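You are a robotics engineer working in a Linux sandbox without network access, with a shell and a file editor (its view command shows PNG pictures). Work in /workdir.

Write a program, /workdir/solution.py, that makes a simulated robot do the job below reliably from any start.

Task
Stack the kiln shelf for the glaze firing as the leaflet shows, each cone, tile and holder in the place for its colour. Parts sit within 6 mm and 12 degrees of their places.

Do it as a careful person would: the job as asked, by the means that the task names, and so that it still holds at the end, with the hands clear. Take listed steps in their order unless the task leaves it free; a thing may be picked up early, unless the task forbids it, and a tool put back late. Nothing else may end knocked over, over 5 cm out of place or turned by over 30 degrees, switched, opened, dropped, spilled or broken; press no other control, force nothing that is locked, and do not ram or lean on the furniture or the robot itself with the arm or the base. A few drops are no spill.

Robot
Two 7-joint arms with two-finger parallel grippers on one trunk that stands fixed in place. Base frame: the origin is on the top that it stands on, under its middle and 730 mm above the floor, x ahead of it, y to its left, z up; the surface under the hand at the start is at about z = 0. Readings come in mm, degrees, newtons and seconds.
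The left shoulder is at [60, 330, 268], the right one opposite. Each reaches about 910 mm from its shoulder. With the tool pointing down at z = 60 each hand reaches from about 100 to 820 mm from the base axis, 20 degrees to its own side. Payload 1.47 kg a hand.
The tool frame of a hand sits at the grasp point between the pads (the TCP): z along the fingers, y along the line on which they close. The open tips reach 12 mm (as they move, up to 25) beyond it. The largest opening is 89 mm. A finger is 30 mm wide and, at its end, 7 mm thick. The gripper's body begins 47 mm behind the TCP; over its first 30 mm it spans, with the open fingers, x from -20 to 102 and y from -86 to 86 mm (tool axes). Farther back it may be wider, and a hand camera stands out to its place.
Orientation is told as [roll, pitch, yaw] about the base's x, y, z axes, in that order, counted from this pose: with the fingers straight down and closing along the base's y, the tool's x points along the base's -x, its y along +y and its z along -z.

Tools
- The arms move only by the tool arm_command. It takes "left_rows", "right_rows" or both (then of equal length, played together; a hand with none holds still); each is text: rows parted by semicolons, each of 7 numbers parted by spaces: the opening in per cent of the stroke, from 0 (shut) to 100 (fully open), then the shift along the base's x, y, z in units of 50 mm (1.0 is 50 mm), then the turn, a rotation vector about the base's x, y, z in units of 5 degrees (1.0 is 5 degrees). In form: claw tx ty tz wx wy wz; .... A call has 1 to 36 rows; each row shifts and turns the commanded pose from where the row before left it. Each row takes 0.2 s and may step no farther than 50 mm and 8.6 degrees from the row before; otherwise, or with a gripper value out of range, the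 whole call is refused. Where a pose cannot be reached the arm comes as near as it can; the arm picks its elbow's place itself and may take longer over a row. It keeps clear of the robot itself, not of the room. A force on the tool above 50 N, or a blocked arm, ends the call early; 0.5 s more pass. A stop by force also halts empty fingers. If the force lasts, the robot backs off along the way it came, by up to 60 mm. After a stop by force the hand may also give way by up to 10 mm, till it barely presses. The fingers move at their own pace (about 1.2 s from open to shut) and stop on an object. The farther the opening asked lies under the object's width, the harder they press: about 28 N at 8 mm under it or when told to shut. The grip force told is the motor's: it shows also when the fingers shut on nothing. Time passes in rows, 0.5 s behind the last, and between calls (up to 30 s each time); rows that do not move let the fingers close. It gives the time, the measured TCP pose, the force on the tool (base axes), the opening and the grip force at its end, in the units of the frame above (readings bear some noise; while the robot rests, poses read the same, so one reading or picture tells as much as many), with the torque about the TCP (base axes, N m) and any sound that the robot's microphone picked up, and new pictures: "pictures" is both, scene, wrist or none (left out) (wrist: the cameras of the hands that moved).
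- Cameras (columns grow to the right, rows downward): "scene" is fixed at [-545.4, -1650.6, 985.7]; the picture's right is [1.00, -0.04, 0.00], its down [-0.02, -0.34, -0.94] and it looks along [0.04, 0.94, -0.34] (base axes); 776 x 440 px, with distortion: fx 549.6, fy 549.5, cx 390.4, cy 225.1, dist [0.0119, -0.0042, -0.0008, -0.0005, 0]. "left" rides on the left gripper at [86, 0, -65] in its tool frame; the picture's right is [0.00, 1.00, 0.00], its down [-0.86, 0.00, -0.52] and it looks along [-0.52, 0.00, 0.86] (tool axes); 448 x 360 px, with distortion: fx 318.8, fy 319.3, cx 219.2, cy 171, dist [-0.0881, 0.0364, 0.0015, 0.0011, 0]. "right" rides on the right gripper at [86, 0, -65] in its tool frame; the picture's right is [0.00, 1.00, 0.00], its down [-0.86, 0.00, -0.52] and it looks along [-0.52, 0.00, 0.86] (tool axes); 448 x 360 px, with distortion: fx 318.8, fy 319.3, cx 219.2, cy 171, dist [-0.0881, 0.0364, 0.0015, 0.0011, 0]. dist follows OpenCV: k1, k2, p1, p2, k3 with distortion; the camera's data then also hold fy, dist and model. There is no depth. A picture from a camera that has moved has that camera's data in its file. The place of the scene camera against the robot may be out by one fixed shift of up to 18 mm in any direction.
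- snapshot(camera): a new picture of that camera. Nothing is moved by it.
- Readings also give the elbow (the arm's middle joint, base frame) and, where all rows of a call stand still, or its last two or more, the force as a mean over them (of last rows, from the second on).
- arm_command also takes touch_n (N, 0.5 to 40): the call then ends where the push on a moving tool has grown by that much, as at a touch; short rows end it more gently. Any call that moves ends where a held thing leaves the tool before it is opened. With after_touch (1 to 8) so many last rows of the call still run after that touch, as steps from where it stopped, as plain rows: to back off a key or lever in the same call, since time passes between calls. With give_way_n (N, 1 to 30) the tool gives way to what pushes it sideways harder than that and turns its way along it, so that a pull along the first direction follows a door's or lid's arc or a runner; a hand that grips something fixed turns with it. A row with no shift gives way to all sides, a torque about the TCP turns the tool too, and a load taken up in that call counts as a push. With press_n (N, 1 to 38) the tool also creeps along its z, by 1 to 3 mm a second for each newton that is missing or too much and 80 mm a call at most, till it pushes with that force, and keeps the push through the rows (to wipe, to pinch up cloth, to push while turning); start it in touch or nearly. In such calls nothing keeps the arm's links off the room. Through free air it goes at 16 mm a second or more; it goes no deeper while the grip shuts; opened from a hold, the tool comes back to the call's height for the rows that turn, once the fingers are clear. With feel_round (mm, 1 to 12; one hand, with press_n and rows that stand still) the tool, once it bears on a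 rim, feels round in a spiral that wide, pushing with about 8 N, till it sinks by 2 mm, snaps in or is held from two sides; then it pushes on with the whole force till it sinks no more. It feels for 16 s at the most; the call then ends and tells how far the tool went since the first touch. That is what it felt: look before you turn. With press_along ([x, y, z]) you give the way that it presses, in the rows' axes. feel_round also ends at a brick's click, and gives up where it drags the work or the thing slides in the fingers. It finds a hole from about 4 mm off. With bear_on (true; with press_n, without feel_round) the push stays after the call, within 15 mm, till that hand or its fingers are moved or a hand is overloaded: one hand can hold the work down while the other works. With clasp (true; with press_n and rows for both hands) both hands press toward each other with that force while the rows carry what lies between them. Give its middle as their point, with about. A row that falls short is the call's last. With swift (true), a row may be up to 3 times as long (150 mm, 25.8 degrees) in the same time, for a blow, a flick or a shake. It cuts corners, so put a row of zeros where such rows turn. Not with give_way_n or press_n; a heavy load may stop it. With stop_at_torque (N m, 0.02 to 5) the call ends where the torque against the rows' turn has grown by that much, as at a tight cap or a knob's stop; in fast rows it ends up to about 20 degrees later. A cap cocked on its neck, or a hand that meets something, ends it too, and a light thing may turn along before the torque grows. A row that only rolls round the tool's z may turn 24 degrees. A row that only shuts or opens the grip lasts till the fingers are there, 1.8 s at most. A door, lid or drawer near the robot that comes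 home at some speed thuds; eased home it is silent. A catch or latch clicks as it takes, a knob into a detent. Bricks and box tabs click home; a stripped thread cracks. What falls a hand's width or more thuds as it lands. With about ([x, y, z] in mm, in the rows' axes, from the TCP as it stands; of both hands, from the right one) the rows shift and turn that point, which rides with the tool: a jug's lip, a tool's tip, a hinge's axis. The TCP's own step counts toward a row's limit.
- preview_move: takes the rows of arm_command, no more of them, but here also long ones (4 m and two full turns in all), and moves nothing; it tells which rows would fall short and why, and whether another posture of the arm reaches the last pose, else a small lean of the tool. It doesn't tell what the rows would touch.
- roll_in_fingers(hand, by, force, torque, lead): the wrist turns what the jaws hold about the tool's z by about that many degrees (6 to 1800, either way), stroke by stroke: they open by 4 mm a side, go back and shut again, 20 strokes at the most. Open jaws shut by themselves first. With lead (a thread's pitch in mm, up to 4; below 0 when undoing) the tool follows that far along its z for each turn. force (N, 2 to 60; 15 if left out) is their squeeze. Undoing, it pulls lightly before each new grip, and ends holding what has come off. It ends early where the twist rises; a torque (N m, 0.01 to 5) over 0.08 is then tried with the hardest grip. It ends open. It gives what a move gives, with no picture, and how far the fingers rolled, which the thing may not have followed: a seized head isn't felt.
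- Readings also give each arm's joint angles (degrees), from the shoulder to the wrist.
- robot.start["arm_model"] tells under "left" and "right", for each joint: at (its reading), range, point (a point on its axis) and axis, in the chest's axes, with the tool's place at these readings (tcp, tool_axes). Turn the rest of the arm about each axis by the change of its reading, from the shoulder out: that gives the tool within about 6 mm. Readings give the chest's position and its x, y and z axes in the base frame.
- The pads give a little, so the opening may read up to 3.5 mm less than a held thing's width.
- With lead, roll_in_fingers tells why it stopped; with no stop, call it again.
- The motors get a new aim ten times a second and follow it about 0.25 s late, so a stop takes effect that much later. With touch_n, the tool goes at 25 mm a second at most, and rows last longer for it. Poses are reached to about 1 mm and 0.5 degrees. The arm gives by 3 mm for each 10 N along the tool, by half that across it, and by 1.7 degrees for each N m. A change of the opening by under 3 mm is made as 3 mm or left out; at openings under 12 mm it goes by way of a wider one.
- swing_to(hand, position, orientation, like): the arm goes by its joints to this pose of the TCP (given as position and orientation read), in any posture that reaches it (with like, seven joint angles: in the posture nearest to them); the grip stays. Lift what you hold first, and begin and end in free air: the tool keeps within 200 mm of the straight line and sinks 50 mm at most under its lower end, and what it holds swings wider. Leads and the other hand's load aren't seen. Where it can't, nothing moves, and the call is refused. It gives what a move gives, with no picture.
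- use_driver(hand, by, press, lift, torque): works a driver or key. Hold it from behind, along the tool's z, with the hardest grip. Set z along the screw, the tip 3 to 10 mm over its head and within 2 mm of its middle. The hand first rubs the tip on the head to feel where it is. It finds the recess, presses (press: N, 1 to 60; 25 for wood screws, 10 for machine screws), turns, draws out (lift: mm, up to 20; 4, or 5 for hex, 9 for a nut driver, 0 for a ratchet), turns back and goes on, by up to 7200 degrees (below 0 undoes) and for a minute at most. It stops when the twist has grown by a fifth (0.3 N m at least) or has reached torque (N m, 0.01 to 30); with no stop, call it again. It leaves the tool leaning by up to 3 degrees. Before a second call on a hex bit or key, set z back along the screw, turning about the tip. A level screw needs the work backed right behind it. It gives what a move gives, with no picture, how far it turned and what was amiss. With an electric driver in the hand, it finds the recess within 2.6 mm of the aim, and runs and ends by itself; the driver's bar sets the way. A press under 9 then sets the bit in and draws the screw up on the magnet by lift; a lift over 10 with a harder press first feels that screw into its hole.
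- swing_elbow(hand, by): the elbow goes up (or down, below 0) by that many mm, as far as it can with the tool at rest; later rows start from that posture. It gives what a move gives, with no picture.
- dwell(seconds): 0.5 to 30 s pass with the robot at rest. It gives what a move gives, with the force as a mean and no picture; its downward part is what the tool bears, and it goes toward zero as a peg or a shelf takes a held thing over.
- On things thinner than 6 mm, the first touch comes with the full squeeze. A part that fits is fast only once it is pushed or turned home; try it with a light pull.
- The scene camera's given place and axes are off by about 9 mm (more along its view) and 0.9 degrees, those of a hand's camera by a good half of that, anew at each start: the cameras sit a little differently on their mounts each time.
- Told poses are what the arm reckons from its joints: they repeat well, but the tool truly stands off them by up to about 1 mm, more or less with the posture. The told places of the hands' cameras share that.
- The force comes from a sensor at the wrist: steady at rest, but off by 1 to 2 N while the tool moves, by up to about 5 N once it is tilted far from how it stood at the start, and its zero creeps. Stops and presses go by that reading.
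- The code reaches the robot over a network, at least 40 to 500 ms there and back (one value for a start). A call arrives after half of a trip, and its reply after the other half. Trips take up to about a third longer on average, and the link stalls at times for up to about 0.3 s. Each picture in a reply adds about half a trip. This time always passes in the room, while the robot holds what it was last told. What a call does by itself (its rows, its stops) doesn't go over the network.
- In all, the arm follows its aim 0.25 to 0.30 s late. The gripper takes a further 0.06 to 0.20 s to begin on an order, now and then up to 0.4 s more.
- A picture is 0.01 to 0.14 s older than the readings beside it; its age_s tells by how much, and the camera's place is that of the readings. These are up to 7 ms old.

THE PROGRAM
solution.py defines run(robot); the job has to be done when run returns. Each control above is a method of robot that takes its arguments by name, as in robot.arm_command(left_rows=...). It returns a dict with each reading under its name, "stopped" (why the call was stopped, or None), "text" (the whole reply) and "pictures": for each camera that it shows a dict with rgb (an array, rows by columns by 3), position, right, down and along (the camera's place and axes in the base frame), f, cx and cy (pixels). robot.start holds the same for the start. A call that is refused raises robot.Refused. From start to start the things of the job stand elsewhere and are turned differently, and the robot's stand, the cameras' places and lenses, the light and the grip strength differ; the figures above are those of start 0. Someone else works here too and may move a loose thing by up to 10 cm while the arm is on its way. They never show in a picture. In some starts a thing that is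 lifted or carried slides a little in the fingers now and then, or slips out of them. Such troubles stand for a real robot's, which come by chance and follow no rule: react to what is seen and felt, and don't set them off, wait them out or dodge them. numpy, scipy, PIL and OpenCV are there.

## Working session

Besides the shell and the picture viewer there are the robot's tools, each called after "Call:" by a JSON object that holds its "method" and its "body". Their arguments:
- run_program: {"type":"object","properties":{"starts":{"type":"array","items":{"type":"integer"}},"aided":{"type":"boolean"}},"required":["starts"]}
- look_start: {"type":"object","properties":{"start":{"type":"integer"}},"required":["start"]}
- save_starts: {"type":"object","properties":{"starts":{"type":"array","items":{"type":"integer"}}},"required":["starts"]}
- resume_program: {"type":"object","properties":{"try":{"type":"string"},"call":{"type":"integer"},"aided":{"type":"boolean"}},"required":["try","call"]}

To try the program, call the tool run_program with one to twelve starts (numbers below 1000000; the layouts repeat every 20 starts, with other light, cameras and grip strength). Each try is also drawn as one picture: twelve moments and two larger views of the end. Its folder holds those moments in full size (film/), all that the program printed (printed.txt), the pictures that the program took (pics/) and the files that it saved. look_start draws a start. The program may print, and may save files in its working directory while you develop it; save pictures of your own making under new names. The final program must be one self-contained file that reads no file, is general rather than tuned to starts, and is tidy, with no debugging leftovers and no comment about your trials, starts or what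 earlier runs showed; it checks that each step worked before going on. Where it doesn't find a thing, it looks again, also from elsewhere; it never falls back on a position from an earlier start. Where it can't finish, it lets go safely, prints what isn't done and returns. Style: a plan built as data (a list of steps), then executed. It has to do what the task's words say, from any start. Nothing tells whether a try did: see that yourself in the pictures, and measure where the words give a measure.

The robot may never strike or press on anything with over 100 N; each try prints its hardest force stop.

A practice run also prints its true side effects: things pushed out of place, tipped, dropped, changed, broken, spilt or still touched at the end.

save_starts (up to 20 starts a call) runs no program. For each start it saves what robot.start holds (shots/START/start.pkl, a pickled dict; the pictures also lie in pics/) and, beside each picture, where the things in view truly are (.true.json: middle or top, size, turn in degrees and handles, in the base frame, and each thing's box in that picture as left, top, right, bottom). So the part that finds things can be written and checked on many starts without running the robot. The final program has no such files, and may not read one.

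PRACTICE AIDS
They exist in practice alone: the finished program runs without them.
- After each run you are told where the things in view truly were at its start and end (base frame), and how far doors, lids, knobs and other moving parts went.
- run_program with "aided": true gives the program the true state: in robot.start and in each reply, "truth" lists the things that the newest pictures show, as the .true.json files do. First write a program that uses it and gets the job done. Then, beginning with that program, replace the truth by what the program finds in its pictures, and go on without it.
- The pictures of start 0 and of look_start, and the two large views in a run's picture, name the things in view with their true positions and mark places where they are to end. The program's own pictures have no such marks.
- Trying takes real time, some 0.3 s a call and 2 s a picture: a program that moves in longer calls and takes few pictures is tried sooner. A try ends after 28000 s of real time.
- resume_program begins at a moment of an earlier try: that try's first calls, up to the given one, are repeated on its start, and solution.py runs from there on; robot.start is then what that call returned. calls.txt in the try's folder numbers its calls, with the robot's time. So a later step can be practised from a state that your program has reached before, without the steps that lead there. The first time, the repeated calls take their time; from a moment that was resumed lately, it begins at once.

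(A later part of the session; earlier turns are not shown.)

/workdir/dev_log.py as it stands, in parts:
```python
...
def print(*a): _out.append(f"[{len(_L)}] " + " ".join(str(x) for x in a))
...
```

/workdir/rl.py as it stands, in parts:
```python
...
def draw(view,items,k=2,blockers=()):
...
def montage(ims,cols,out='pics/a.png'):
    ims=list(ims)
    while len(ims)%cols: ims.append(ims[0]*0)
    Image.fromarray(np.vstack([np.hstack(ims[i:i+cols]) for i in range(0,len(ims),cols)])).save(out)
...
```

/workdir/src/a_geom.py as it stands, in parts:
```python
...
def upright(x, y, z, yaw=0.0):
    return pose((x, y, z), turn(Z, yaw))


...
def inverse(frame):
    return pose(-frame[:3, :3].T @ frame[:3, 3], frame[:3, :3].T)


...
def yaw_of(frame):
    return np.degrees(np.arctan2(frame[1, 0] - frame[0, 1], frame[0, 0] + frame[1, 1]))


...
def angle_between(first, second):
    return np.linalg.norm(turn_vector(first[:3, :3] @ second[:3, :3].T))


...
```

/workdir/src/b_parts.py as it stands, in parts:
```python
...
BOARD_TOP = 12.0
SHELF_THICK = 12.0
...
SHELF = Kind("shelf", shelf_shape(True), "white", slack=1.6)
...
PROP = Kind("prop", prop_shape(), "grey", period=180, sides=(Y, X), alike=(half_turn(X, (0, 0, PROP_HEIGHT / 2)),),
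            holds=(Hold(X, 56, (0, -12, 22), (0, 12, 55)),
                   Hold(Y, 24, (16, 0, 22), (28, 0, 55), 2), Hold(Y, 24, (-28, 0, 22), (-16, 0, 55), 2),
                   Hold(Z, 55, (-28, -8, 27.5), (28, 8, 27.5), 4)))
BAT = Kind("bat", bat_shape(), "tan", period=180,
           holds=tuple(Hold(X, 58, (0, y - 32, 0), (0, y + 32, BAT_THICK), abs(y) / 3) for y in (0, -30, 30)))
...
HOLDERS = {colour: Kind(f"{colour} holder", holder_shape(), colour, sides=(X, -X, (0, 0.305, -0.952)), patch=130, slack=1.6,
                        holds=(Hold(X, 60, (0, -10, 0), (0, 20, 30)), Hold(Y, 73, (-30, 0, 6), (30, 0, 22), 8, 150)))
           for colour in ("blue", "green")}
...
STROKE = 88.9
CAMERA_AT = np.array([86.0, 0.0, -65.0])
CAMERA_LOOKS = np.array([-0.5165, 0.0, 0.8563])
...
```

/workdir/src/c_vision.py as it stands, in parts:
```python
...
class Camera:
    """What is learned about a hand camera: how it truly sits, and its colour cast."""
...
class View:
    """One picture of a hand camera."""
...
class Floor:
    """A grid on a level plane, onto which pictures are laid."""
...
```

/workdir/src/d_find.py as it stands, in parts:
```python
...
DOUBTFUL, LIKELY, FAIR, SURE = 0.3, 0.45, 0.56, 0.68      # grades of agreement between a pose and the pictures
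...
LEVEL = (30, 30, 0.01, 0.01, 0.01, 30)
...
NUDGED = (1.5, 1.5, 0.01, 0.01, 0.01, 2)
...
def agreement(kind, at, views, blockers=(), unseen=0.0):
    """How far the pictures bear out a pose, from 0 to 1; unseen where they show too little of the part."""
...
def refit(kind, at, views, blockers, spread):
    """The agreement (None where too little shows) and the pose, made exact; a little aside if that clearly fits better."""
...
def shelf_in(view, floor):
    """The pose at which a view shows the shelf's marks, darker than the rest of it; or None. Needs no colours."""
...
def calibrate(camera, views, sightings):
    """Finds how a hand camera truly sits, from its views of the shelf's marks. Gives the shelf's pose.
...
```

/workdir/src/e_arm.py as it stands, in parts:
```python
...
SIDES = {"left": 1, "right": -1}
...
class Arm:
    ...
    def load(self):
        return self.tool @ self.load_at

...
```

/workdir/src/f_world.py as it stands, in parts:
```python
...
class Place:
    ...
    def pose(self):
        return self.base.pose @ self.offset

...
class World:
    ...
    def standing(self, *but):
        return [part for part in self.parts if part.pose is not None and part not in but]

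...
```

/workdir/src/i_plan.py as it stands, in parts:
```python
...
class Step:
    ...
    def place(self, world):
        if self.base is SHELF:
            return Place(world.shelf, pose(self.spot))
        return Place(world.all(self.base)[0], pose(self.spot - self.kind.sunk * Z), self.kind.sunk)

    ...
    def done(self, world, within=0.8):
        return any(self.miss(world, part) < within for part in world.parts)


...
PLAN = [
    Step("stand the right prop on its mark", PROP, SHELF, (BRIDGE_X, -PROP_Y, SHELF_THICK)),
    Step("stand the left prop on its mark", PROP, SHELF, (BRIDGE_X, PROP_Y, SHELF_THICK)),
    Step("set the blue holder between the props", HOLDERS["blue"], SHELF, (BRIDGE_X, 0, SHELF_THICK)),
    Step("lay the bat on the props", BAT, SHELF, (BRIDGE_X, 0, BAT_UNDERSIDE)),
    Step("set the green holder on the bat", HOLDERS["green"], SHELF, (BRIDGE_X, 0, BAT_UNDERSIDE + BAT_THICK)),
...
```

```bash
cd /workdir && cat src/c_vision.py src/d_find.py
```

```text
# ---------------------------------------------------------------- pictures

OPPONENT = np.array([[0.33, 0.34, 0.33], [1.0, -1.0, 0.0], [0.5, 0.5, -1.0]], np.float32)

# A colour is a streak from light to shade in (log red/green, log blue/green), and the streak's width.
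COLOURS = {"blue": ((-0.09, 0.22), (-0.18, 0.50), 0.10), "green": ((-0.22, -0.21), (-0.30, -0.55), 0.14),
           "pink": ((0.30, 0.00), (0.38, -0.08), 0.12), "yellow": ((0.08, -0.48), (0.20, -0.95), 0.12),
           "red": ((0.41, -0.24), (0.90, -0.80), 0.13), "white": ((0.01, -0.03), (0.05, -0.09), 0.06),
           "grey": ((0.07, -0.13), (0.22, -0.50), 0.08), "tan": ((0.10, -0.21), (0.24, -0.60), 0.08)}
MARK_TINT = (0.10, -0.16)


def colour_match(tint, brightness, colour):
    light, shade, width = (np.float32(value) for value in COLOURS[colour])
    share = ((tint - light) @ (shade - light) / np.square(shade - light).sum()).clip(0, 1)
    off = np.square(tint - light - share[..., None] * (shade - light)).sum(axis=-1)
    return np.exp(-off / width ** 2) * (brightness / 25 - 0.4).clip(0, 1)


@dataclass
class Camera:
    """What is learned about a hand camera: how it truly sits, and its colour cast."""
    mount: np.ndarray = field(default_factory=pose)
    cast: np.ndarray = field(default_factory=lambda: np.zeros(2, np.float32))


class View:
    """One picture of a hand camera."""

    def __init__(self, picture, camera, tool, opening):
        self.camera, self.tool = camera, tool
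        axes = np.column_stack([picture["right"], picture["down"], picture["along"]])
        self.told = pose(picture["position"], Rotation.from_matrix(axes).as_matrix())
        self.focal = np.array([picture["f"], picture.get("fy", picture["f"])])
        self.middle = np.array([picture["cx"], picture["cy"]])
        self.lens = np.array(picture.get("dist", np.zeros(5)), float)
        self.rgb = np.asarray(picture["rgb"], np.float32)
        self.size = np.array(self.rgb.shape[1::-1])
        self.channels = cv2.GaussianBlur(self.rgb @ OPPONENT.T, (0, 0), 0.6)
        logs = np.log(cv2.GaussianBlur(self.rgb, (0, 0), 0.9) + 6)
        self.tint = np.dstack([logs[..., 0] - logs[..., 1], logs[..., 2] - logs[..., 1]])
        self.grain = float(np.median(np.linalg.norm(np.diff(self.channels, axis=1), axis=2)))
        self.fingers = finger_solids(opening + 1.0, grow=2.0)
        self.matches = {}

    @property
    def frame(self):
        return self.told @ self.camera.mount

    @property
    def eye(self):
        return self.frame[:3, 3]

    def project(self, points, frame=None):
        local = apply(inverse(self.frame if frame is None else frame), points)
        flat = local[..., :2] / np.maximum(local[..., 2:], 1e-3)
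        x, y = np.clip(flat[..., 0], -1.4, 1.4), np.clip(flat[..., 1], -1.4, 1.4)
        k1, k2, p1, p2, k3 = self.lens
        square = x * x + y * y
        gain = 1 + square * (k1 + square * (k2 + square * k3))
        bent = np.stack([x * gain + 2 * p1 * x * y + p2 * (square + 2 * x * x),
                         y * gain + p1 * (square + 2 * y * y) + 2 * p2 * x * y], axis=-1)
        return bent * self.focal + self.middle

    def shows(self, points, blockers=()):
        """Which points lie in the picture, behind neither the fingers nor the given things."""
        pixels = self.project(points)
        shown = np.all((pixels > 4) & (pixels < self.size - 5), axis=1)
        own_eye = self.eye
        for solids, frame, grow in self.bodies(blockers):
            local, eye = (points - frame[:3, 3]) @ frame[:3, :3], (own_eye - frame[:3, 3]) @ frame[:3, :3]
            for solid in solids:
                shown[shown] = ~solid.hides(local[shown], eye, grow)
        return shown

    def bodies(self, blockers):
        return [(self.fingers, self.tool, 0.0)] + [(thing.shape.solids, thing.pose, thing.halo) for thing in blockers]

    def covered(self, blockers):
        """A mask of the pixels that the fingers and the given things take up."""
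        mask = np.zeros(self.rgb.shape[:2], np.float32)
        for solids, frame, grow in self.bodies(blockers):
            for solid in solids:
                corners = solid.corners + 1.5 * grow * np.sign(solid.corners - solid.middle)
                cv2.fillConvexPoly(mask, cv2.convexHull(self.project(apply(frame, corners)).round().astype(np.int32)), 1.0)
        return mask

    def likeness(self, colour):
        """How well each pixel matches a colour, from 0 to 1."""
        if colour not in self.matches:
            self.matches[colour] = colour_match(self.tint - self.camera.cast, self.channels[..., 0], colour)
        return self.matches[colour]


def sample(image, pixels):
    """The image at these pixels (rows of them), read between its own."""
    pixels = pixels.astype(np.float32)
    return cv2.remap(image, pixels[..., 0], pixels[..., 1], cv2.INTER_CUBIC, borderMode=cv2.BORDER_REPLICATE)


class Floor:
    """A grid on a level plane, onto which pictures are laid."""

    def __init__(self, low, high, step):
        self.step = step
        self.xy = np.dstack(np.meshgrid(np.arange(low[0], high[0], step), np.arange(low[1], high[1], step), indexing="ij"))

    def lay(self, view, image, z, blockers):
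        pixels = view.project(np.dstack([self.xy, np.full(self.xy.shape[:2], z)]))
        seen = np.all((pixels > 2) & (pixels < view.size - 3), axis=2)
        return sample(image, pixels), seen & (sample(view.covered(blockers), pixels) < 0.1)

    def peaks(self, score, count, apart):
        score, cells = score.copy(), []
        for _ in range(count):
            cell = np.unravel_index(score.argmax(), score.shape)
            if score[cell] <= 0:
                break
            cells.append(cell)
            score[np.linalg.norm(self.xy - self.xy[cell], axis=2) < apart] = 0
        return cells


# ---------------------------------------------------------------- fitting shapes to pictures

DOUBTFUL, LIKELY, FAIR, SURE = 0.3, 0.45, 0.56, 0.68      # grades of agreement between a pose and the pictures

# How far a fit may shift a part along x, y, z and turn it about them.
LEVEL = (30, 30, 0.01, 0.01, 0.01, 30)
TIPPED = (30, 30, 4, 8, 8, 30)
LOOSE = (20, 20, 20, 2, 2, 20)
NUDGED = (1.5, 1.5, 0.01, 0.01, 0.01, 2)


@dataclass
class Trace:
    """Edge points of a shape, and where a picture shows an edge near each."""
    view: View
    points: np.ndarray
    pixels: np.ndarray
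    normals: np.ndarray
    offsets: np.ndarray
    lengths: np.ndarray
    found: np.ndarray
    ways: np.ndarray            # the axis of the shape along which each edge mainly runs
    zoom: float                 # by how much all allowances in pixels are widened, as the camera is so near

    def misses(self, at, frame=None):
        return ((self.view.project(apply(at, self.points), frame) - self.pixels) * self.normals).sum(axis=1) - self.offsets

    def met(self, kind):
        """How well each point lies on an edge of the picture, from 0 to 1."""
        return self.found * np.exp(-(self.offsets / (kind.slack * self.zoom)) ** 2)


def trace(view, kind, at, reach, blockers=(), by_colour=False):
    """Looks across each visible edge for the nearest strong step; by_colour, for the end of the part's colour."""
    shape, eye = kind.shape, apply(inverse(at), view.eye)
    shown, outline = shape.visible(eye)
    index = np.flatnonzero(shown & outline & ~shape.bare if by_colour else shown)
    index = index[view.shows(apply(at, shape.points[index]), blockers)]
    points, outline = shape.points[index], outline[index]
    across = unit(np.cross(shape.tangents[index], eye - points))
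    across *= np.where((across * shape.faces[index].sum(axis=1)).sum(axis=1) < 0, -1, 1)[:, None]
    beside = points + 1.5 * across
    for solid in shape.solids:
        outline &= ~solid.hides(2 * beside - eye, eye, 0.0)
    pixels = view.project(apply(at, points))
    along = view.project(apply(at, points + shape.tangents[index])) - pixels
    outward = view.project(apply(at, points + across)) - pixels
    lengths = np.linalg.norm(along, axis=1) / np.maximum(np.linalg.norm(outward, axis=1), 1e-6) * shape.lengths[index]
    keep = (outline | (not by_colour)) & (lengths > 0.3 * shape.lengths[index])
    if not keep.any():
        return None
    index, points, pixels, along = index[keep], points[keep], pixels[keep], unit(along[keep])
    lengths = lengths[keep] * np.where(shape.bare[index], 0.4, 1.0)
    normals = along[:, ::-1] * [-1, 1]
    normals *= np.sign((normals * outward[keep]).sum(axis=1))[:, None]

    zoom = max(1.0, 200 / np.linalg.norm(eye - kind.middle))
    reach = round(reach * zoom)
    steps = np.arange(-reach - 2, reach + 2.1, 0.5)
    line = pixels[:, None] + steps[:, None] * normals[:, None]
    if by_colour:
        profile = sample(view.likeness(kind.colour), line)
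        slope, least = profile[:, 2:-4] - profile[:, 4:-2], 0.08
    else:
        profile = sum(sample(view.channels, line + aside * along[:, None]) for aside in (-1.3, 0, 1.3)) / 3
        slope, least = np.linalg.norm(profile[:, 2:-4] - profile[:, 4:-2], axis=2), 1.2 + 1.2 * view.grain
    peak = (slope[:, 1:-1] >= slope[:, 2:]) & (slope[:, 1:-1] > slope[:, :-2]) & (slope[:, 1:-1] > least)
    merit = peak * np.sqrt(slope[:, 1:-1].clip(0)) * np.exp(-(steps[4:-4] / reach) ** 2)
    if kind.vivid and not by_colour:
        match = sample(view.likeness(kind.colour), line)
        merit *= (np.maximum(match[:, :-8], match[:, 8:]) > 0.3) | shape.bare[index, None]
    best, each = merit.argmax(axis=1) + 1, np.arange(len(points))
    before, top, after = (slope[each, best + k] for k in (-1, 0, 1))
    offsets = steps[best + 3] + np.clip(0.25 * (before - after) / np.minimum(before - 2 * top + after, -1e-6), -0.5, 0.5)
    return Trace(view, points, pixels, normals, offsets, lengths, merit.max(axis=1) > 0,
                 np.abs(shape.tangents[index]).argmax(axis=1), zoom)


def traces(views, kind, at, reach, blockers=(), by_colour=False):
    return [t for t in (trace(view, kind, at, reach, blockers, by_colour) for view in views) if t is not None]


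def solve(misses, start, weights, spread, scale):
    """Robust least squares on misses in pixels, with each unknown drawn toward zero by its spread."""
    x, prior = np.array(start, float), np.diag(1 / np.square(np.asarray(spread, float)))
    base = misses(x)
    slopes = np.column_stack([(misses(x + nudge) - base) / 0.05 for nudge in 0.05 * np.eye(len(x))])
    step = np.zeros(len(x))
    for _ in range(5):
        weighted = slopes.T * (weights / (1 + ((base + slopes @ step) / scale) ** 2) ** 2)
        step = -np.linalg.solve(weighted @ slopes + prior, weighted @ base + prior @ x)
    return x + step


def fit(kind, start, views, spread, reaches=(5, 3, 2), blockers=(), by_colour=False, pivot=None):
    """The pose near start at which the shape's edges lie on those of the pictures."""
    pivot = pose(apply(start, kind.middle)) if pivot is None else pivot
    local, x = inverse(pivot) @ start, np.zeros(6)
    for reach in reaches:
        seen = traces(views, kind, pivot @ twist(x) @ local, reach, blockers, by_colour)
        if not seen:
            break
        weights = np.concatenate([t.found * t.lengths / max(t.lengths.sum(), 40 * kind.shape.spacing) for t in seen]) * 40
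        x = solve(lambda y: np.concatenate([t.misses(pivot @ twist(y) @ local) / t.zoom for t in seen]),
                  x, weights, spread, 0.7 * reach)
    return pivot @ twist(x) @ local


def skin_match(kind, at, views, blockers=()):
    """How far a part's visible skin has the part's colour in the pictures, from 0 to 1."""
    matches = []
    for view in views:
        facing = (kind.shape.skin_normals @ at[:3, :3].T * unit(view.eye - apply(at, kind.shape.skin))).sum(axis=1) > 0.2
        skin = apply(at, kind.shape.skin[facing])
        skin = skin[view.shows(skin, blockers)]
        if len(skin):
            matches.append(sample(view.likeness(kind.colour), view.project(skin)[None])[0])
    return min(1.0, np.concatenate(matches).mean() / 0.45) if matches else 0.0


def agreement(kind, at, views, blockers=(), unseen=0.0):
    """How far the pictures bear out a pose, from 0 to 1; unseen where they show too little of the part."""
    seen = traces(views, kind, at, 2, blockers)
    shown = sum((np.bincount(t.ways, t.lengths, 3) for t in seen), np.zeros(3))
    if shown.sum() < min(0.12 * kind.shape.lengths.sum(), 80 * len(views)):
        return unseen
    met = sum(np.bincount(t.ways, t.lengths * t.met(kind), 3) for t in seen)
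    edges = met.sum() / shown.sum()
    weakest = ((met + 10 * edges) / (shown + 10))[:2].min()
    return min(edges, weakest + 0.2) * (skin_match(kind, at, views, blockers) if kind.colour else 1.0)


def refit(kind, at, views, blockers, spread):
    """The agreement (None where too little shows) and the pose, made exact; a little aside if that clearly fits better."""
    def fitted(start, allowed):
        moved = fit(kind, start, views, allowed, (6, 4, 2, 2), blockers)
        return agreement(kind, moved, views, blockers, None), moved

    score, near = fitted(at, spread)
    if score is not None and score < FAIR:
        aside = [fitted(shifted(at, turn(Z, yaw_of(at)) @ (x, y, 0)), LEVEL) for x in (0, -6, 6) for y in (0, -6, 6)]
        far_score, far = max(aside, key=lambda result: (result[0] or 0)
                             - (distance(result[1], at) + angle_between(result[1], at)) / 200)
        if (far_score or 0) > max(score + 0.15, FAIR):
            return far_score, far
    return score, near


# ---------------------------------------------------------------- searching pictures for a part


def edge_grain(kind, views, floor, z, blockers):
    """Which way edges at height z run in all the pictures, and how clearly: a complex number for each cell."""
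    grain, cover = np.zeros(floor.xy.shape[:2], np.complex64), np.zeros(floor.xy.shape[:2], np.float32)
    for view in views:
        laid, seen = floor.lay(view, view.channels, z, blockers)
        slope = (np.square(cv2.Sobel(laid, -1, 0, 1) + 1j * cv2.Sobel(laid, -1, 1, 0)) / 64).sum(axis=2)
        if kind.vivid:
            slope *= cv2.dilate(floor.lay(view, view.likeness(kind.colour), z, ())[0], np.ones((3, 3))) > 0.3
        grain += seen * slope / (np.abs(slope) + (1.5 + view.grain) ** 2)
        cover += seen
    return ndimage.gaussian_filter(grain / (np.maximum(cover, 1) + 0.25), 0.7)


def search_by_top(kind, rest, views, floor, count, blockers=()):
    """Poses at which the edges of a part's upper faces, lying as in rest, match the pictures; layer by layer."""
    shape = kind.shape
    on_top = ((shape.faces @ rest[2, :3]).max(axis=1) > 0.4) & ~shape.bare
    points, tangents = apply(rest, shape.points[on_top]), shape.tangents[on_top] @ rest[:2, :3].T @ [1, 1j]
    heights, points = points[:, 2], points[:, :2] @ [1, 1j]
    depths = (heights.max() - heights) // 9
    layers = [(depths == depth, fft.fft2(edge_grain(kind, views, floor, heights[depths == depth].mean(), blockers)))
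              for depth in np.unique(depths)]
    best, best_yaw = np.zeros(floor.xy.shape[:2]), np.zeros(floor.xy.shape[:2])
    for yaw in np.arange(0, 360, np.degrees(1.5 * floor.step / np.abs(points).max())):
        spin, spectrum = np.exp(1j * np.radians(yaw)), 0
        cells = points * spin / floor.step
        rows, columns = np.rint([cells.real, cells.imag]).astype(int) % np.array(best.shape)[:, None]
        for layer, grain in layers:
            stencil = np.zeros_like(grain)
            np.add.at(stencil, (rows[layer], columns[layer]), -(tangents[layer] * spin) ** 2 / len(points))
            spectrum += grain * fft.fft2(stencil).conj()
        score = fft.ifft2(spectrum).real
        best_yaw[score > best] = yaw
        best = np.maximum(best, score)
    return [upright(*floor.xy[cell], 0, best_yaw[cell]) @ rest for cell in floor.peaks(best, count, 12)]


def search_by_colour(kind, z, views, floor, count, blockers=()):
    """Places at height z where all pictures show a patch of the part's colour and about its size."""
    disc = cv2.getStructuringElement(cv2.MORPH_ELLIPSE, (int(kind.patch / floor.step) | 1,) * 2)
    total, cover = np.zeros(floor.xy.shape[:2], np.float32), np.zeros(floor.xy.shape[:2], np.float32)
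    for view in views:
        laid, seen = floor.lay(view, view.likeness(kind.colour), z, blockers)
        total += seen * cv2.morphologyEx(laid.clip(0, 1), cv2.MORPH_TOPHAT, disc)
        cover += seen
    score = ndimage.gaussian_filter((total / (cover + 1)) ** 2, kind.patch / 8 / floor.step)
    return [floor.xy[cell] for cell in floor.peaks(score - 0.01, count, kind.patch / 3)]


def nearest_views(views, point, blockers, count=5):
    showing = [view for view in views if view.shows(point[None], blockers)[0]]
    return sorted(showing, key=lambda view: np.linalg.norm(view.eye - point))[:count]


def best_fits(kind, tries, views, spread, blockers, keep=4):
    """The most promising of some rough poses, fitted, with their agreement; the best first."""
    if kind.patch and kind.vivid:
        tries = [fit(kind, at, views[:3], spread, (kind.patch // 8 + 4, 8, 4), blockers, by_colour=True) for at in tries]
    results = []
    for at in sorted(tries, key=lambda at: -agreement(kind, at, views[:3], blockers))[:keep]:
        for reaches in ((5, 4, 3), (4, 3, 2)):
            at = fit(kind, at, views, spread, reaches, blockers)
        results.append((agreement(kind, at, views, blockers), at))
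    return sorted(results, key=lambda result: -result[0])


def locate(kind, rest, views, floor, spread, blockers, count=4):
    """Poses that a part, lying about as in rest, may have on the floor's grid, with their agreement."""
    if kind.patch and (tilt_of(rest) < 1 or kind.shape.rounded.any()):
        starts = [[upright(*xy, 0, yaw) @ rest for yaw in np.arange(0, kind.period, 45)]
                  for xy in search_by_colour(kind, apply(rest, kind.middle)[2], views, floor, count, blockers)]
    else:
        starts = [[at] for at in search_by_top(kind, rest, views, floor, count, blockers)]
    results = []
    for tries in starts:
        near = nearest_views(views, apply(tries[0], kind.middle), blockers)
        if not near or skin_match(kind, tries[0], near, blockers) < 0.25:
            continue
        fits = best_fits(kind, tries, near, spread, blockers)
        if spread is TIPPED and fits[0][0] > 0.3:
            tipped = [turned(at, turn(turn(Z, way) @ X, 16), kind.middle) for _, at in fits[:2] for way in range(0, 360, 90)]
            fits += best_fits(kind, tipped, near, spread, blockers, 2)
        results += fits
        if max(score for score, _ in results) > SURE:
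            break
    return results


def on_mark(view, image, shelf):
    """What an image of a view holds within the setter's mark on the shelf."""
    mark = apply(shelf, [(SETTER_X + dx, dy, SHELF_THICK) for dx in (-15, 0, 15) for dy in range(-70, 71, 10)])
    return sample(image, view.project(mark)[None])[0][view.shows(mark)]


def shelf_in(view, floor):
    """The pose at which a view shows the shelf's marks, darker than the rest of it; or None. Needs no colours."""
    fits = [fit(SHELF_MARKS, at @ pose((x, y, 0)), [view], LOOSE, (6, 4, 2, 2))
            for at in search_by_top(SHELF_MARKS, pose(BOARD_TOP * Z), [view], floor, 2)
            for x, y in ((0, 0), (-7, 0), (7, 0), (0, -7), (0, 7))]
    for score, at in sorted(((agreement(SHELF_MARKS, at, [view]), at) for at in fits), key=lambda result: -result[0]):
        light = sample(view.channels[..., 0], view.project(apply(at, SHELF.shape.skin))[None])
        dark = on_mark(view, view.channels[..., 0], at)
        if score > SURE and len(dark) and np.percentile(light, 30) > 1.3 * np.median(dark):
            return at
    return None


def calibrate(camera, views, sightings):
    """Finds how a hand camera truly sits, from its views of the shelf's marks. Gives the shelf's pose.

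    The sightings are those views in which the shelf was found, each with the pose that fits it alone.
    Each view may be shifted a little, since the arm stands off its readings by up to a millimetre.
    """
    start = upright(*sightings[0][1][:2, 3], BOARD_TOP, yaw_of(sightings[0][1]))
    seen = [t for view, at in sightings for t in traces([view], SHELF_MARKS, at, 2)]
    x = np.zeros(12 + 3 * len(views))
    spread = [6, 6, 8, 0.6, 0.6, 0.6, 50, 50, 0.3, 0.02, 0.02, 20] + [0.25] * 3 * len(views)

    def misses(y):
        shifts = dict(zip(views, y[12:].reshape(-1, 3)))
        return np.concatenate([t.misses(start @ twist(y[6:12]), shifted(t.view.told, shifts[t.view]) @ twist(y[:6]))
                               for t in seen])

    for scale, reach in ((40, 0), (10, 0), (3, 6), (3, 4), (1.5, 3), (1.0, 3), (1.0, 0)):
        x = solve(misses, x, np.concatenate([t.found for t in seen]), spread, scale)
        camera.mount, shelf = twist(x[:6]), start @ twist(x[6:12])
        if reach:
            seen = traces(views, SHELF_MARKS, shelf, reach)
    camera.cast = np.median(np.vstack([on_mark(view, view.tint, shelf) for view in views]), axis=0) - np.float32(MARK_TINT)
    return shelf
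```

```bash
cd /workdir && python - <<'E'
import glob,numpy as np,cv2
from PIL import Image
ids=[121,122,143,144,166,167,187,188,191,207,208,211,213,215,218,236,237,256,257,276,277,290,305,306]
ims=[]
for i in ids:
    f=glob.glob(f'runs/029_start2015/pics/{i:03d}_*.png')[0]
    im=cv2.resize(np.asarray(Image.open(f).convert('RGB')),None,fx=.75,fy=.75,interpolation=cv2.INTER_AREA)
    cv2.putText(im,f.split('/')[-1][:5],(2,11),0,0.4,(255,0,255),1); ims.append(im)
Image.fromarray(np.vstack([np.hstack(ims[i:i+6]) for i in range(0,len(ims),6)])).save('pics/a.png')
E
```

```text
(no output)
```

View /workdir/pics/a.png

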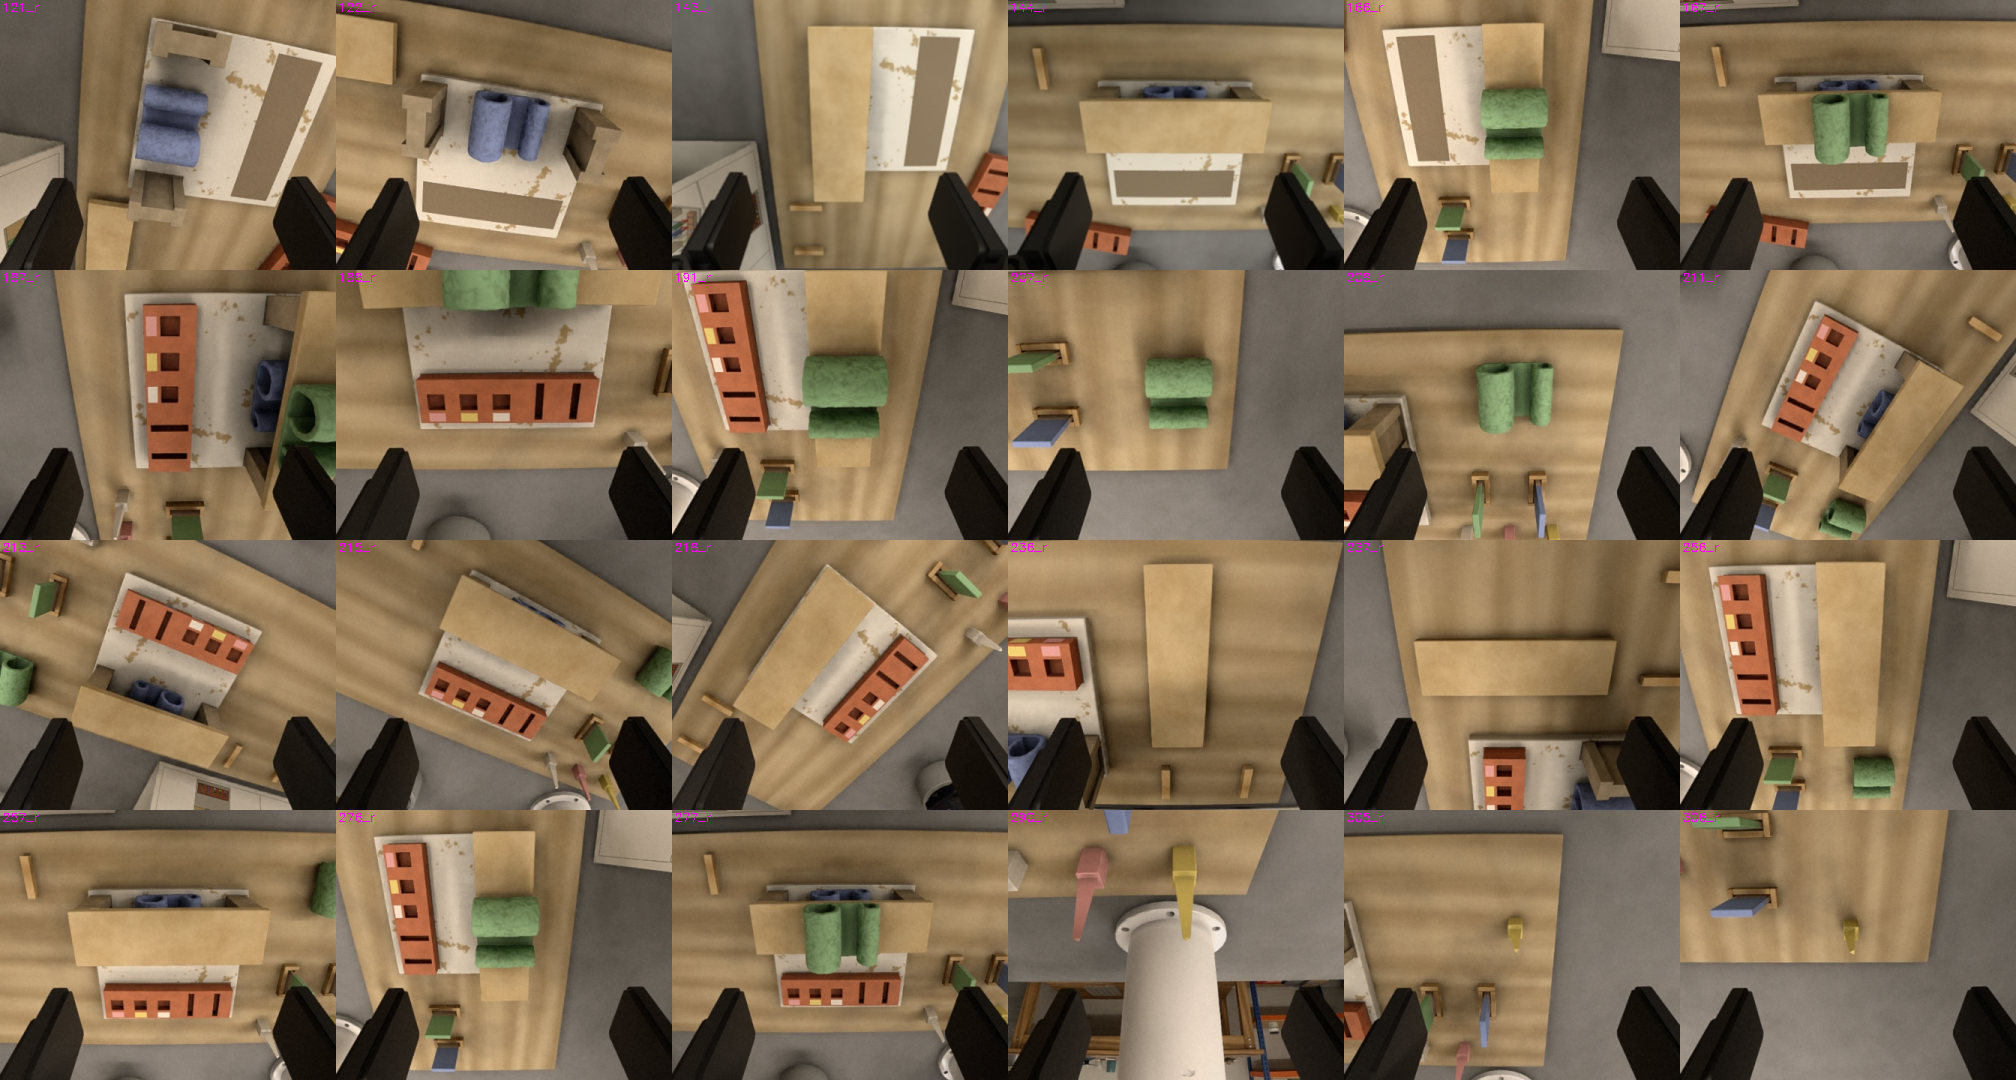

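```bash
cd /workdir && cat t_end.py; cat src/f_world.py | head -150
```

```text
from rl import *
import json
ims=[]
for run,shelf in (('028_start2005',(303,-25)),('028_start2007',(353,25)),('029_start2011',(353,-25)),('029_start2016',(353,-25))):
    fs=sorted(glob.glob(f'runs/{run}/pics/*.png'))[-4:]; cam=Camera(); views=[]
    for f in fs:
        p=json.load(open(f[:-4]+'.json')); p['rgb']=np.asarray(Image.open(f).convert('RGB')); p['f']=p.get('f',p.get('fx'))
        fr=pose(p['position'],np.column_stack([p['right'],p['down'],p['along']]))
        mount=pose(CAMERA_AT,np.column_stack([Y,np.cross(CAMERA_LOOKS,Y),CAMERA_LOOKS]))
        v=View(p,cam,fr@inverse(mount),STROKE); v.i=run[-4:]; views.append(v)
    w=World(upright(*shelf,12),[])
    free=list(w.parts)
    for st in sorted(PLAN,key=lambda s:s.base is not SHELF):
        part=next(p for p in free if p.kind is st.kind); free.remove(part); part.pose=st.place(w).pose
    # align the camera mount on the whole stack, with the shelf at its true place
    x=np.zeros(6); things=[w.shelf]+w.parts
    for reach in (9,7,5,3,2):
        seen=[(t,th.pose) for th in things for t in traces(views,th.kind.shaded,th.pose,reach,w.standing(th))]
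        x=solve(lambda y:np.concatenate([t.misses(at,t.view.told@twist(y)) for t,at in seen]),x,np.concatenate([t.found for t,_ in seen]),[6,6,8,.6,.6,.6],reach*.7); cam.mount=twist(x)
    out=[]
    for p in w.parts:
        at=fit(p.kind.shaded,p.pose,views,LEVEL,(6,4,2,2),w.standing(p))
        out.append(f"{p.kind.name} {distance(at,p.pose):.1f}mm {angle_between(at,p.pose):.0f}deg ({agreement(p.kind.shaded,at,views,w.standing(p)):.2f})")
    print(run,'; '.join(out))
    if run>'029': ims+=[draw(v,[],0.9) for v in views]
montage(ims,4)


# ---------------------------------------------------------------- what stands where

RUNNER_TOP = 22.0
ELBOW_ROOM = 70.0               # things this near to a part may keep a hand from it


@dataclass(eq=False)
class Thing:
    kind: Kind
    pose: np.ndarray = None     # None while it is in a hand, or not found
    halo: float = 2.0           # the room that a hand leaves it
    last: np.ndarray = None     # where it was when it went missing

    @property
    def shape(self):
        return self.kind.shape

    @property
    def middle(self):
        return apply(self.pose, self.kind.middle)


@dataclass(eq=False)
class Place:
    """Where a part is to be put, in the axes of the thing that carries it."""
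    base: Thing
    offset: np.ndarray
    sunk: float = 0.0           # how deep it goes into a socket or slot

    @property
    def pose(self):
        return self.base.pose @ self.offset

    def spins(self, kind):
        """The place in each turn in which a symmetric part fits it."""
        return [Place(self.base, self.offset @ upright(0, 0, 0, yaw), self.sunk) for yaw in np.arange(0, 360, kind.period)]


class Relief:
    """How high some things stand over the table, on a grid of a millimetre."""
    CORNER, SIZE = np.array([-150, -750]), np.array([1000, 1500])

    def __init__(self, things):
        self.top = np.zeros(self.SIZE, np.float32)
        for thing in things:
            for solid in thing.shape.solids:
                self.add(solid, shifted(thing.pose, np.r_[-self.CORNER, 0]), thing.halo)

    def add(self, solid, frame, halo):
        corners, normals = apply(frame, solid.corners), solid.normals @ frame[:3, :3].T
        offsets = solid.offsets - normals @ frame[:3, 3] - halo * np.linalg.norm(normals[:, :2], axis=1)
        low, high = (np.clip(end, 0, self.SIZE).astype(int)
                     for end in (corners[:, :2].min(axis=0) - halo, corners[:, :2].max(axis=0) + halo + 2))
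        window = np.s_[low[0]:high[0], low[1]:high[1]]
        cells, sides, up = np.dstack(np.mgrid[window]), ConvexHull(corners[:, :2]).equations, normals[:, 2] > 0.05
        inside = np.all(cells @ sides[:, :2].T + sides[:, 2] <= halo, axis=2)
        heights = (-(cells @ normals[up, :2].T + offsets[up]) / normals[up, 2]).min(axis=2).clip(None, corners[:, 2].max())
        self.top[window] = np.maximum(self.top[window], inside * heights)

    def widen(self, by, least=0.0):
        self.top = np.maximum(cv2.dilate(self.top, np.ones((2 * by + 1,) * 2)), least)
        return self

    def under(self, points):
        cells = np.clip(np.rint(points[..., :2] - self.CORNER).astype(int), 0, self.SIZE - 1)
        return self.top[cells[..., 0], cells[..., 1]]

    def room(self, points):
        """How far the points, or each row of them, could sink; below 0 where they are too low."""
        return (points[..., 2] - self.under(points)).min(axis=-1)

    def passing(self, way, cloud, gap):
        """The poses of a way, so high that a body passes with a gap. Between its ends the way does not dip."""
        need = ndimage.maximum_filter1d([at[2, 3] + max(0.0, gap - self.room(apply(at, cloud))) for at in way], 3)
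        heights = np.minimum(np.maximum.accumulate(need), np.maximum.accumulate(need[::-1])[::-1])
        return [raised(at, height - at[2, 3]) for at, height in zip(way, heights)]


def fixture(name, frame, halo, *solids):
    shape = Shape(1.0)
    shape.solids.extend(solids)
    return Thing(Kind(name, shape, ""), frame, halo)


class World:
    def __init__(self, shelf, shoulders):
        self.shelf = Thing(SHELF, shelf, 1.0)
        self.parts = [Thing(kind) for kind in (*HOLDERS.values(), SETTER, BAT, PROP, PROP, *TILES.values(), *CONES.values())]
        ring = 62 * np.array([(np.cos(angle), np.sin(angle)) for angle in np.arange(12) * np.pi / 6])
        column = Solid(np.vstack([at_height(ring, 0), at_height(ring, 330)]))
        leaflet = Solid([(x, y, z) for x, z in ((178, -12), (372, 253), (372, -12)) for y in (20, 485)])
        self.fixtures = [self.shelf,
                         fixture("board", shelf, 1.0, block((-160, 160), (-320, 320), (-BOARD_TOP, 0))),
                         fixture("leaflet", shelf, 10.0, leaflet),
                         *(fixture("column", pose((x, y, 0)), 5.0, column) for x, y, _ in shoulders)]

    def add_racks(self):
        """The racks stay where the tiles first stood, and the runners where the bat first lay."""
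        for part in self.standing():
            if part.kind in TILES.values():
                self.fixtures.append(fixture("rack", part.pose, 1.0, block((-25, 25), (-10, 10), (0, part.kind.sunk))))
            if part.kind is BAT and part.pose[2, 3] > BOARD_TOP + 5:
                self.fixtures.append(fixture("runners", part.pose, 1.0,
                                             *(block((-33, 33), (y - 10, y + 10), (-10, 0)) for y in (-55, 55))))

    def all(self, kind):
        return [part for part in self.parts if part.kind is kind]

    def standing(self, *but):
        return [part for part in self.parts if part.pose is not None and part not in but]

    def relief(self, *but):
        return Relief(self.fixtures + self.standing(*but))

    def in_the_way(self, kind, at, *but):
        """The parts that lie on a part of this kind, or in its place; the highest first."""
        cloud = apply(at, kind.shape.cloud)
        found = [part for part in self.standing(*but)
                 if Relief([Thing(part.kind, part.pose, -2.0)]).room(cloud) < -4 - kind.sunk * (part.kind is SETTER)]
        return sorted(found, key=lambda part: -part.middle[2])

    def neighbours(self, part):
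        """The parts that stand up near one, the nearest first."""
        apart = {other: np.linalg.norm(apply(other.pose, other.shape.cloud)[:, :2] - part.middle[:2], axis=1).min()
                 for other in self.standing(part) if other.kind.span(other.pose)[1] > part.middle[2]}
        return sorted((other for other in apart if apart[other] < ELBOW_ROOM + part.kind.radius), key=apart.get)

    def levels(self, part, floor):
        """The heights at which a part may lie within a grid, the likeliest first."""
        heights, cells = np.unique(self.relief(part).under(floor.xy).round(), return_counts=True)
        wide = [heights[k] for k in np.argsort(-cells) if cells[k] * floor.step ** 2 > 2500 and heights[k] < 100]
        return list(dict.fromkeys([RUNNER_TOP] * (part.kind is BAT) + [BOARD_TOP] + wide))

    def bears(self, part, at):
        """Whether a part at this pose would rest on something, and stick in nothing."""
        cloud = apply(at, part.shape.cloud)
        below = [Thing(thing.kind, thing.pose, -1.0) for thing in self.fixtures + self.standing(part)
                 if thing.kind.span(thing.pose)[0] < cloud[:, 2].mean()]
        room = cloud[:, 2] - Relief(below).under(cloud)
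        return (room.min() < 6 + (RUNNER_TOP - BOARD_TOP) * (part.kind is BAT) and np.mean(room < -4 - part.kind.sunk) < 0.2
                and all(np.linalg.norm(apply(at, part.kind.middle) - other.middle) > 12 for other in self.standing(part)))

    def search(self, part, views, floor, spread, *groups):
        """The pose in which the views show a part within a grid, lying about as in one of some groups of rests; or None."""
        kind, others, results = part.kind, self.standing(part), []
        for rests, level in itertools.product(groups, self.levels(part, floor)):
            results += [(score, at) for rest in rests
                        for score, at in locate(kind, raised(rest, level), views, floor, spread, others)
```

```bash
cd /workdir && cat > t_rev.py <<'E'
from rl import *
import json
run=sys.argv[1]
mount=pose(CAMERA_AT,np.column_stack([Y,np.cross(CAMERA_LOOKS,Y),CAMERA_LOOKS]))
cams={h:Camera() for h in SIDES}
def V(i):
    f=glob.glob(f'runs/{run}/pics/{i:03d}_*.png')[0]; h=f.split('_')[-1][:-4]
    p=json.load(open(f[:-4]+'.json')); p['rgb']=np.asarray(Image.open(f).convert('RGB'))
    fr=pose(p['position'],np.column_stack([p['right'],p['down'],p['along']]))
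    v=View(p,cams[h],fr@inverse(mount),STROKE); v.i=i; return v
rough=shelf_in(V(3),Floor((100,-450),(650,450),3.0)); middle=np.r_[rough[:2,3],BOARD_TOP+SHELF_THICK]
shelves=[]
for h,ids in (('left',(4,6,7,9,10,12,13)),('right',(18,20,21,23,24,26,27))):
    own=[V(i) for i in ids]
    s=[(v,shelf_in(v,Floor(middle-140,middle+140,2.5))) for v in own[:4]]
    shelves.append(calibrate(cams[h],own,[x for x in s if x[1] is not None]))
x,y=np.mean([s[:2,3] for s in shelves],axis=0)
w=World(upright(x,y,BOARD_TOP,np.mean([yaw_of(s) for s in shelves])),[])
print(w.shelf.pose[:3,3],yaw_of(w.shelf.pose))
free=list(w.parts); done=[]
def miss(): return ' '.join(f"{p.kind.name}:{st.miss(w,p):.2f}" for st,p in done)
for st,ids in zip(PLAN,((55,56),(79,80),(121,122),(143,144),(166,167),(187,188))):
    part=next(p for p in free if p.kind is st.kind); free.remove(part); part.pose=st.place(w).pose; done.append((st,part))
    views=[V(i) for i in ids]
    for p in [part]+w.standing(part):
        old=agreement(p.kind,p.pose,views,w.standing(p),None)
        score,at=refit(p.kind,p.pose,views,w.standing(p),LEVEL if p is part else NUDGED)
        if score is not None:
            print(ids,p.kind.name,'old',old and round(old,2),'new',round(score,2),(at-p.pose)[:3,3].round(1),round(angle_between(at,p.pose),1))
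            if score>=DOUBTFUL: p.pose=at
    print('  ',miss(), 'shelf',agreement(SHELF,w.shelf.pose,views,w.standing(),1.0))
montage([draw(v,[(p.kind,p.pose) for p in w.standing() if p.kind in (PROP,HOLDERS['blue'])],2,[p for p in w.standing() if p.kind in (BAT,HOLDERS['green'])]) for v in views],2)
E
python t_rev.py 029_start2015
```

```text
[303.4  -73.93  12.  ] -0.050829893215830306
(55, 56) prop old 0.42 new 0.85 [0.9 0.7 0. ] 0.1
   prop:0.19 shelf 0.869665194719592
(79, 80) prop old 0.64 new 0.78 [ 0.7  0.2 -0. ] 0.1
(79, 80) prop old 0.62 new 0.81 [-0.1  0.6 -0. ] 0.0
   prop:0.26 prop:0.12 shelf 0.7837416067447557
(121, 122) blue holder old 0.79 new 0.85 [ 0.4  0.3 -0. ] 0.3
(121, 122) prop old 0.57 new 0.75 [-0.2 -0.8 -0. ] 0.3
(121, 122) prop old 0.62 new 0.79 [ 0.5 -0.6 -0. ] 0.1
   prop:0.13 prop:0.20 blue holder:0.09 shelf 0.8407088770757689
(143, 144) bat old 0.44 new 0.89 [ 0.8  0.3 -0. ] 0.0
(143, 144) blue holder old 0.75 new 0.77 [-0.3  0.1 -0. ] 0.5
   prop:0.13 prop:0.20 blue holder:0.12 bat:0.14 shelf 0.8292043658920433
(166, 167) green holder old 0.78 new 0.85 [ 0.5 -0.3 -0. ] 0.0
(166, 167) blue holder old 0.79 new 0.82 [ 0.3 -0.  -0. ] 0.0
(166, 167) bat old 0.79 new 0.89 [ 0.3 -0.  -0. ] 0.0
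   prop:0.13 prop:0.20 blue holder:0.15 bat:0.19 green holder:0.10 shelf 0.8495827081365604
(187, 188) setter old 0.75 new 0.84 [-0.2 -0.1 -0. ] 0.4
(187, 188) blue holder old 0.78 new 0.86 [0.2 0.3 0. ] 0.6
(187, 188) green holder old 0.72 new 0.74 [ 0.1 -0.2  0. ] 0.3
(187, 188) bat old 0.7 new 0.75 [ 0.1  0.1 -0. ] 0.2
(187, 188) prop old 0.66 new 0.8 [-1.8  4.2 -0. ] 1.5
   prop:0.81 prop:0.20 blue holder:0.16 bat:0.21 green holder:0.13 setter:0.09 shelf 0.6844957339263888
```

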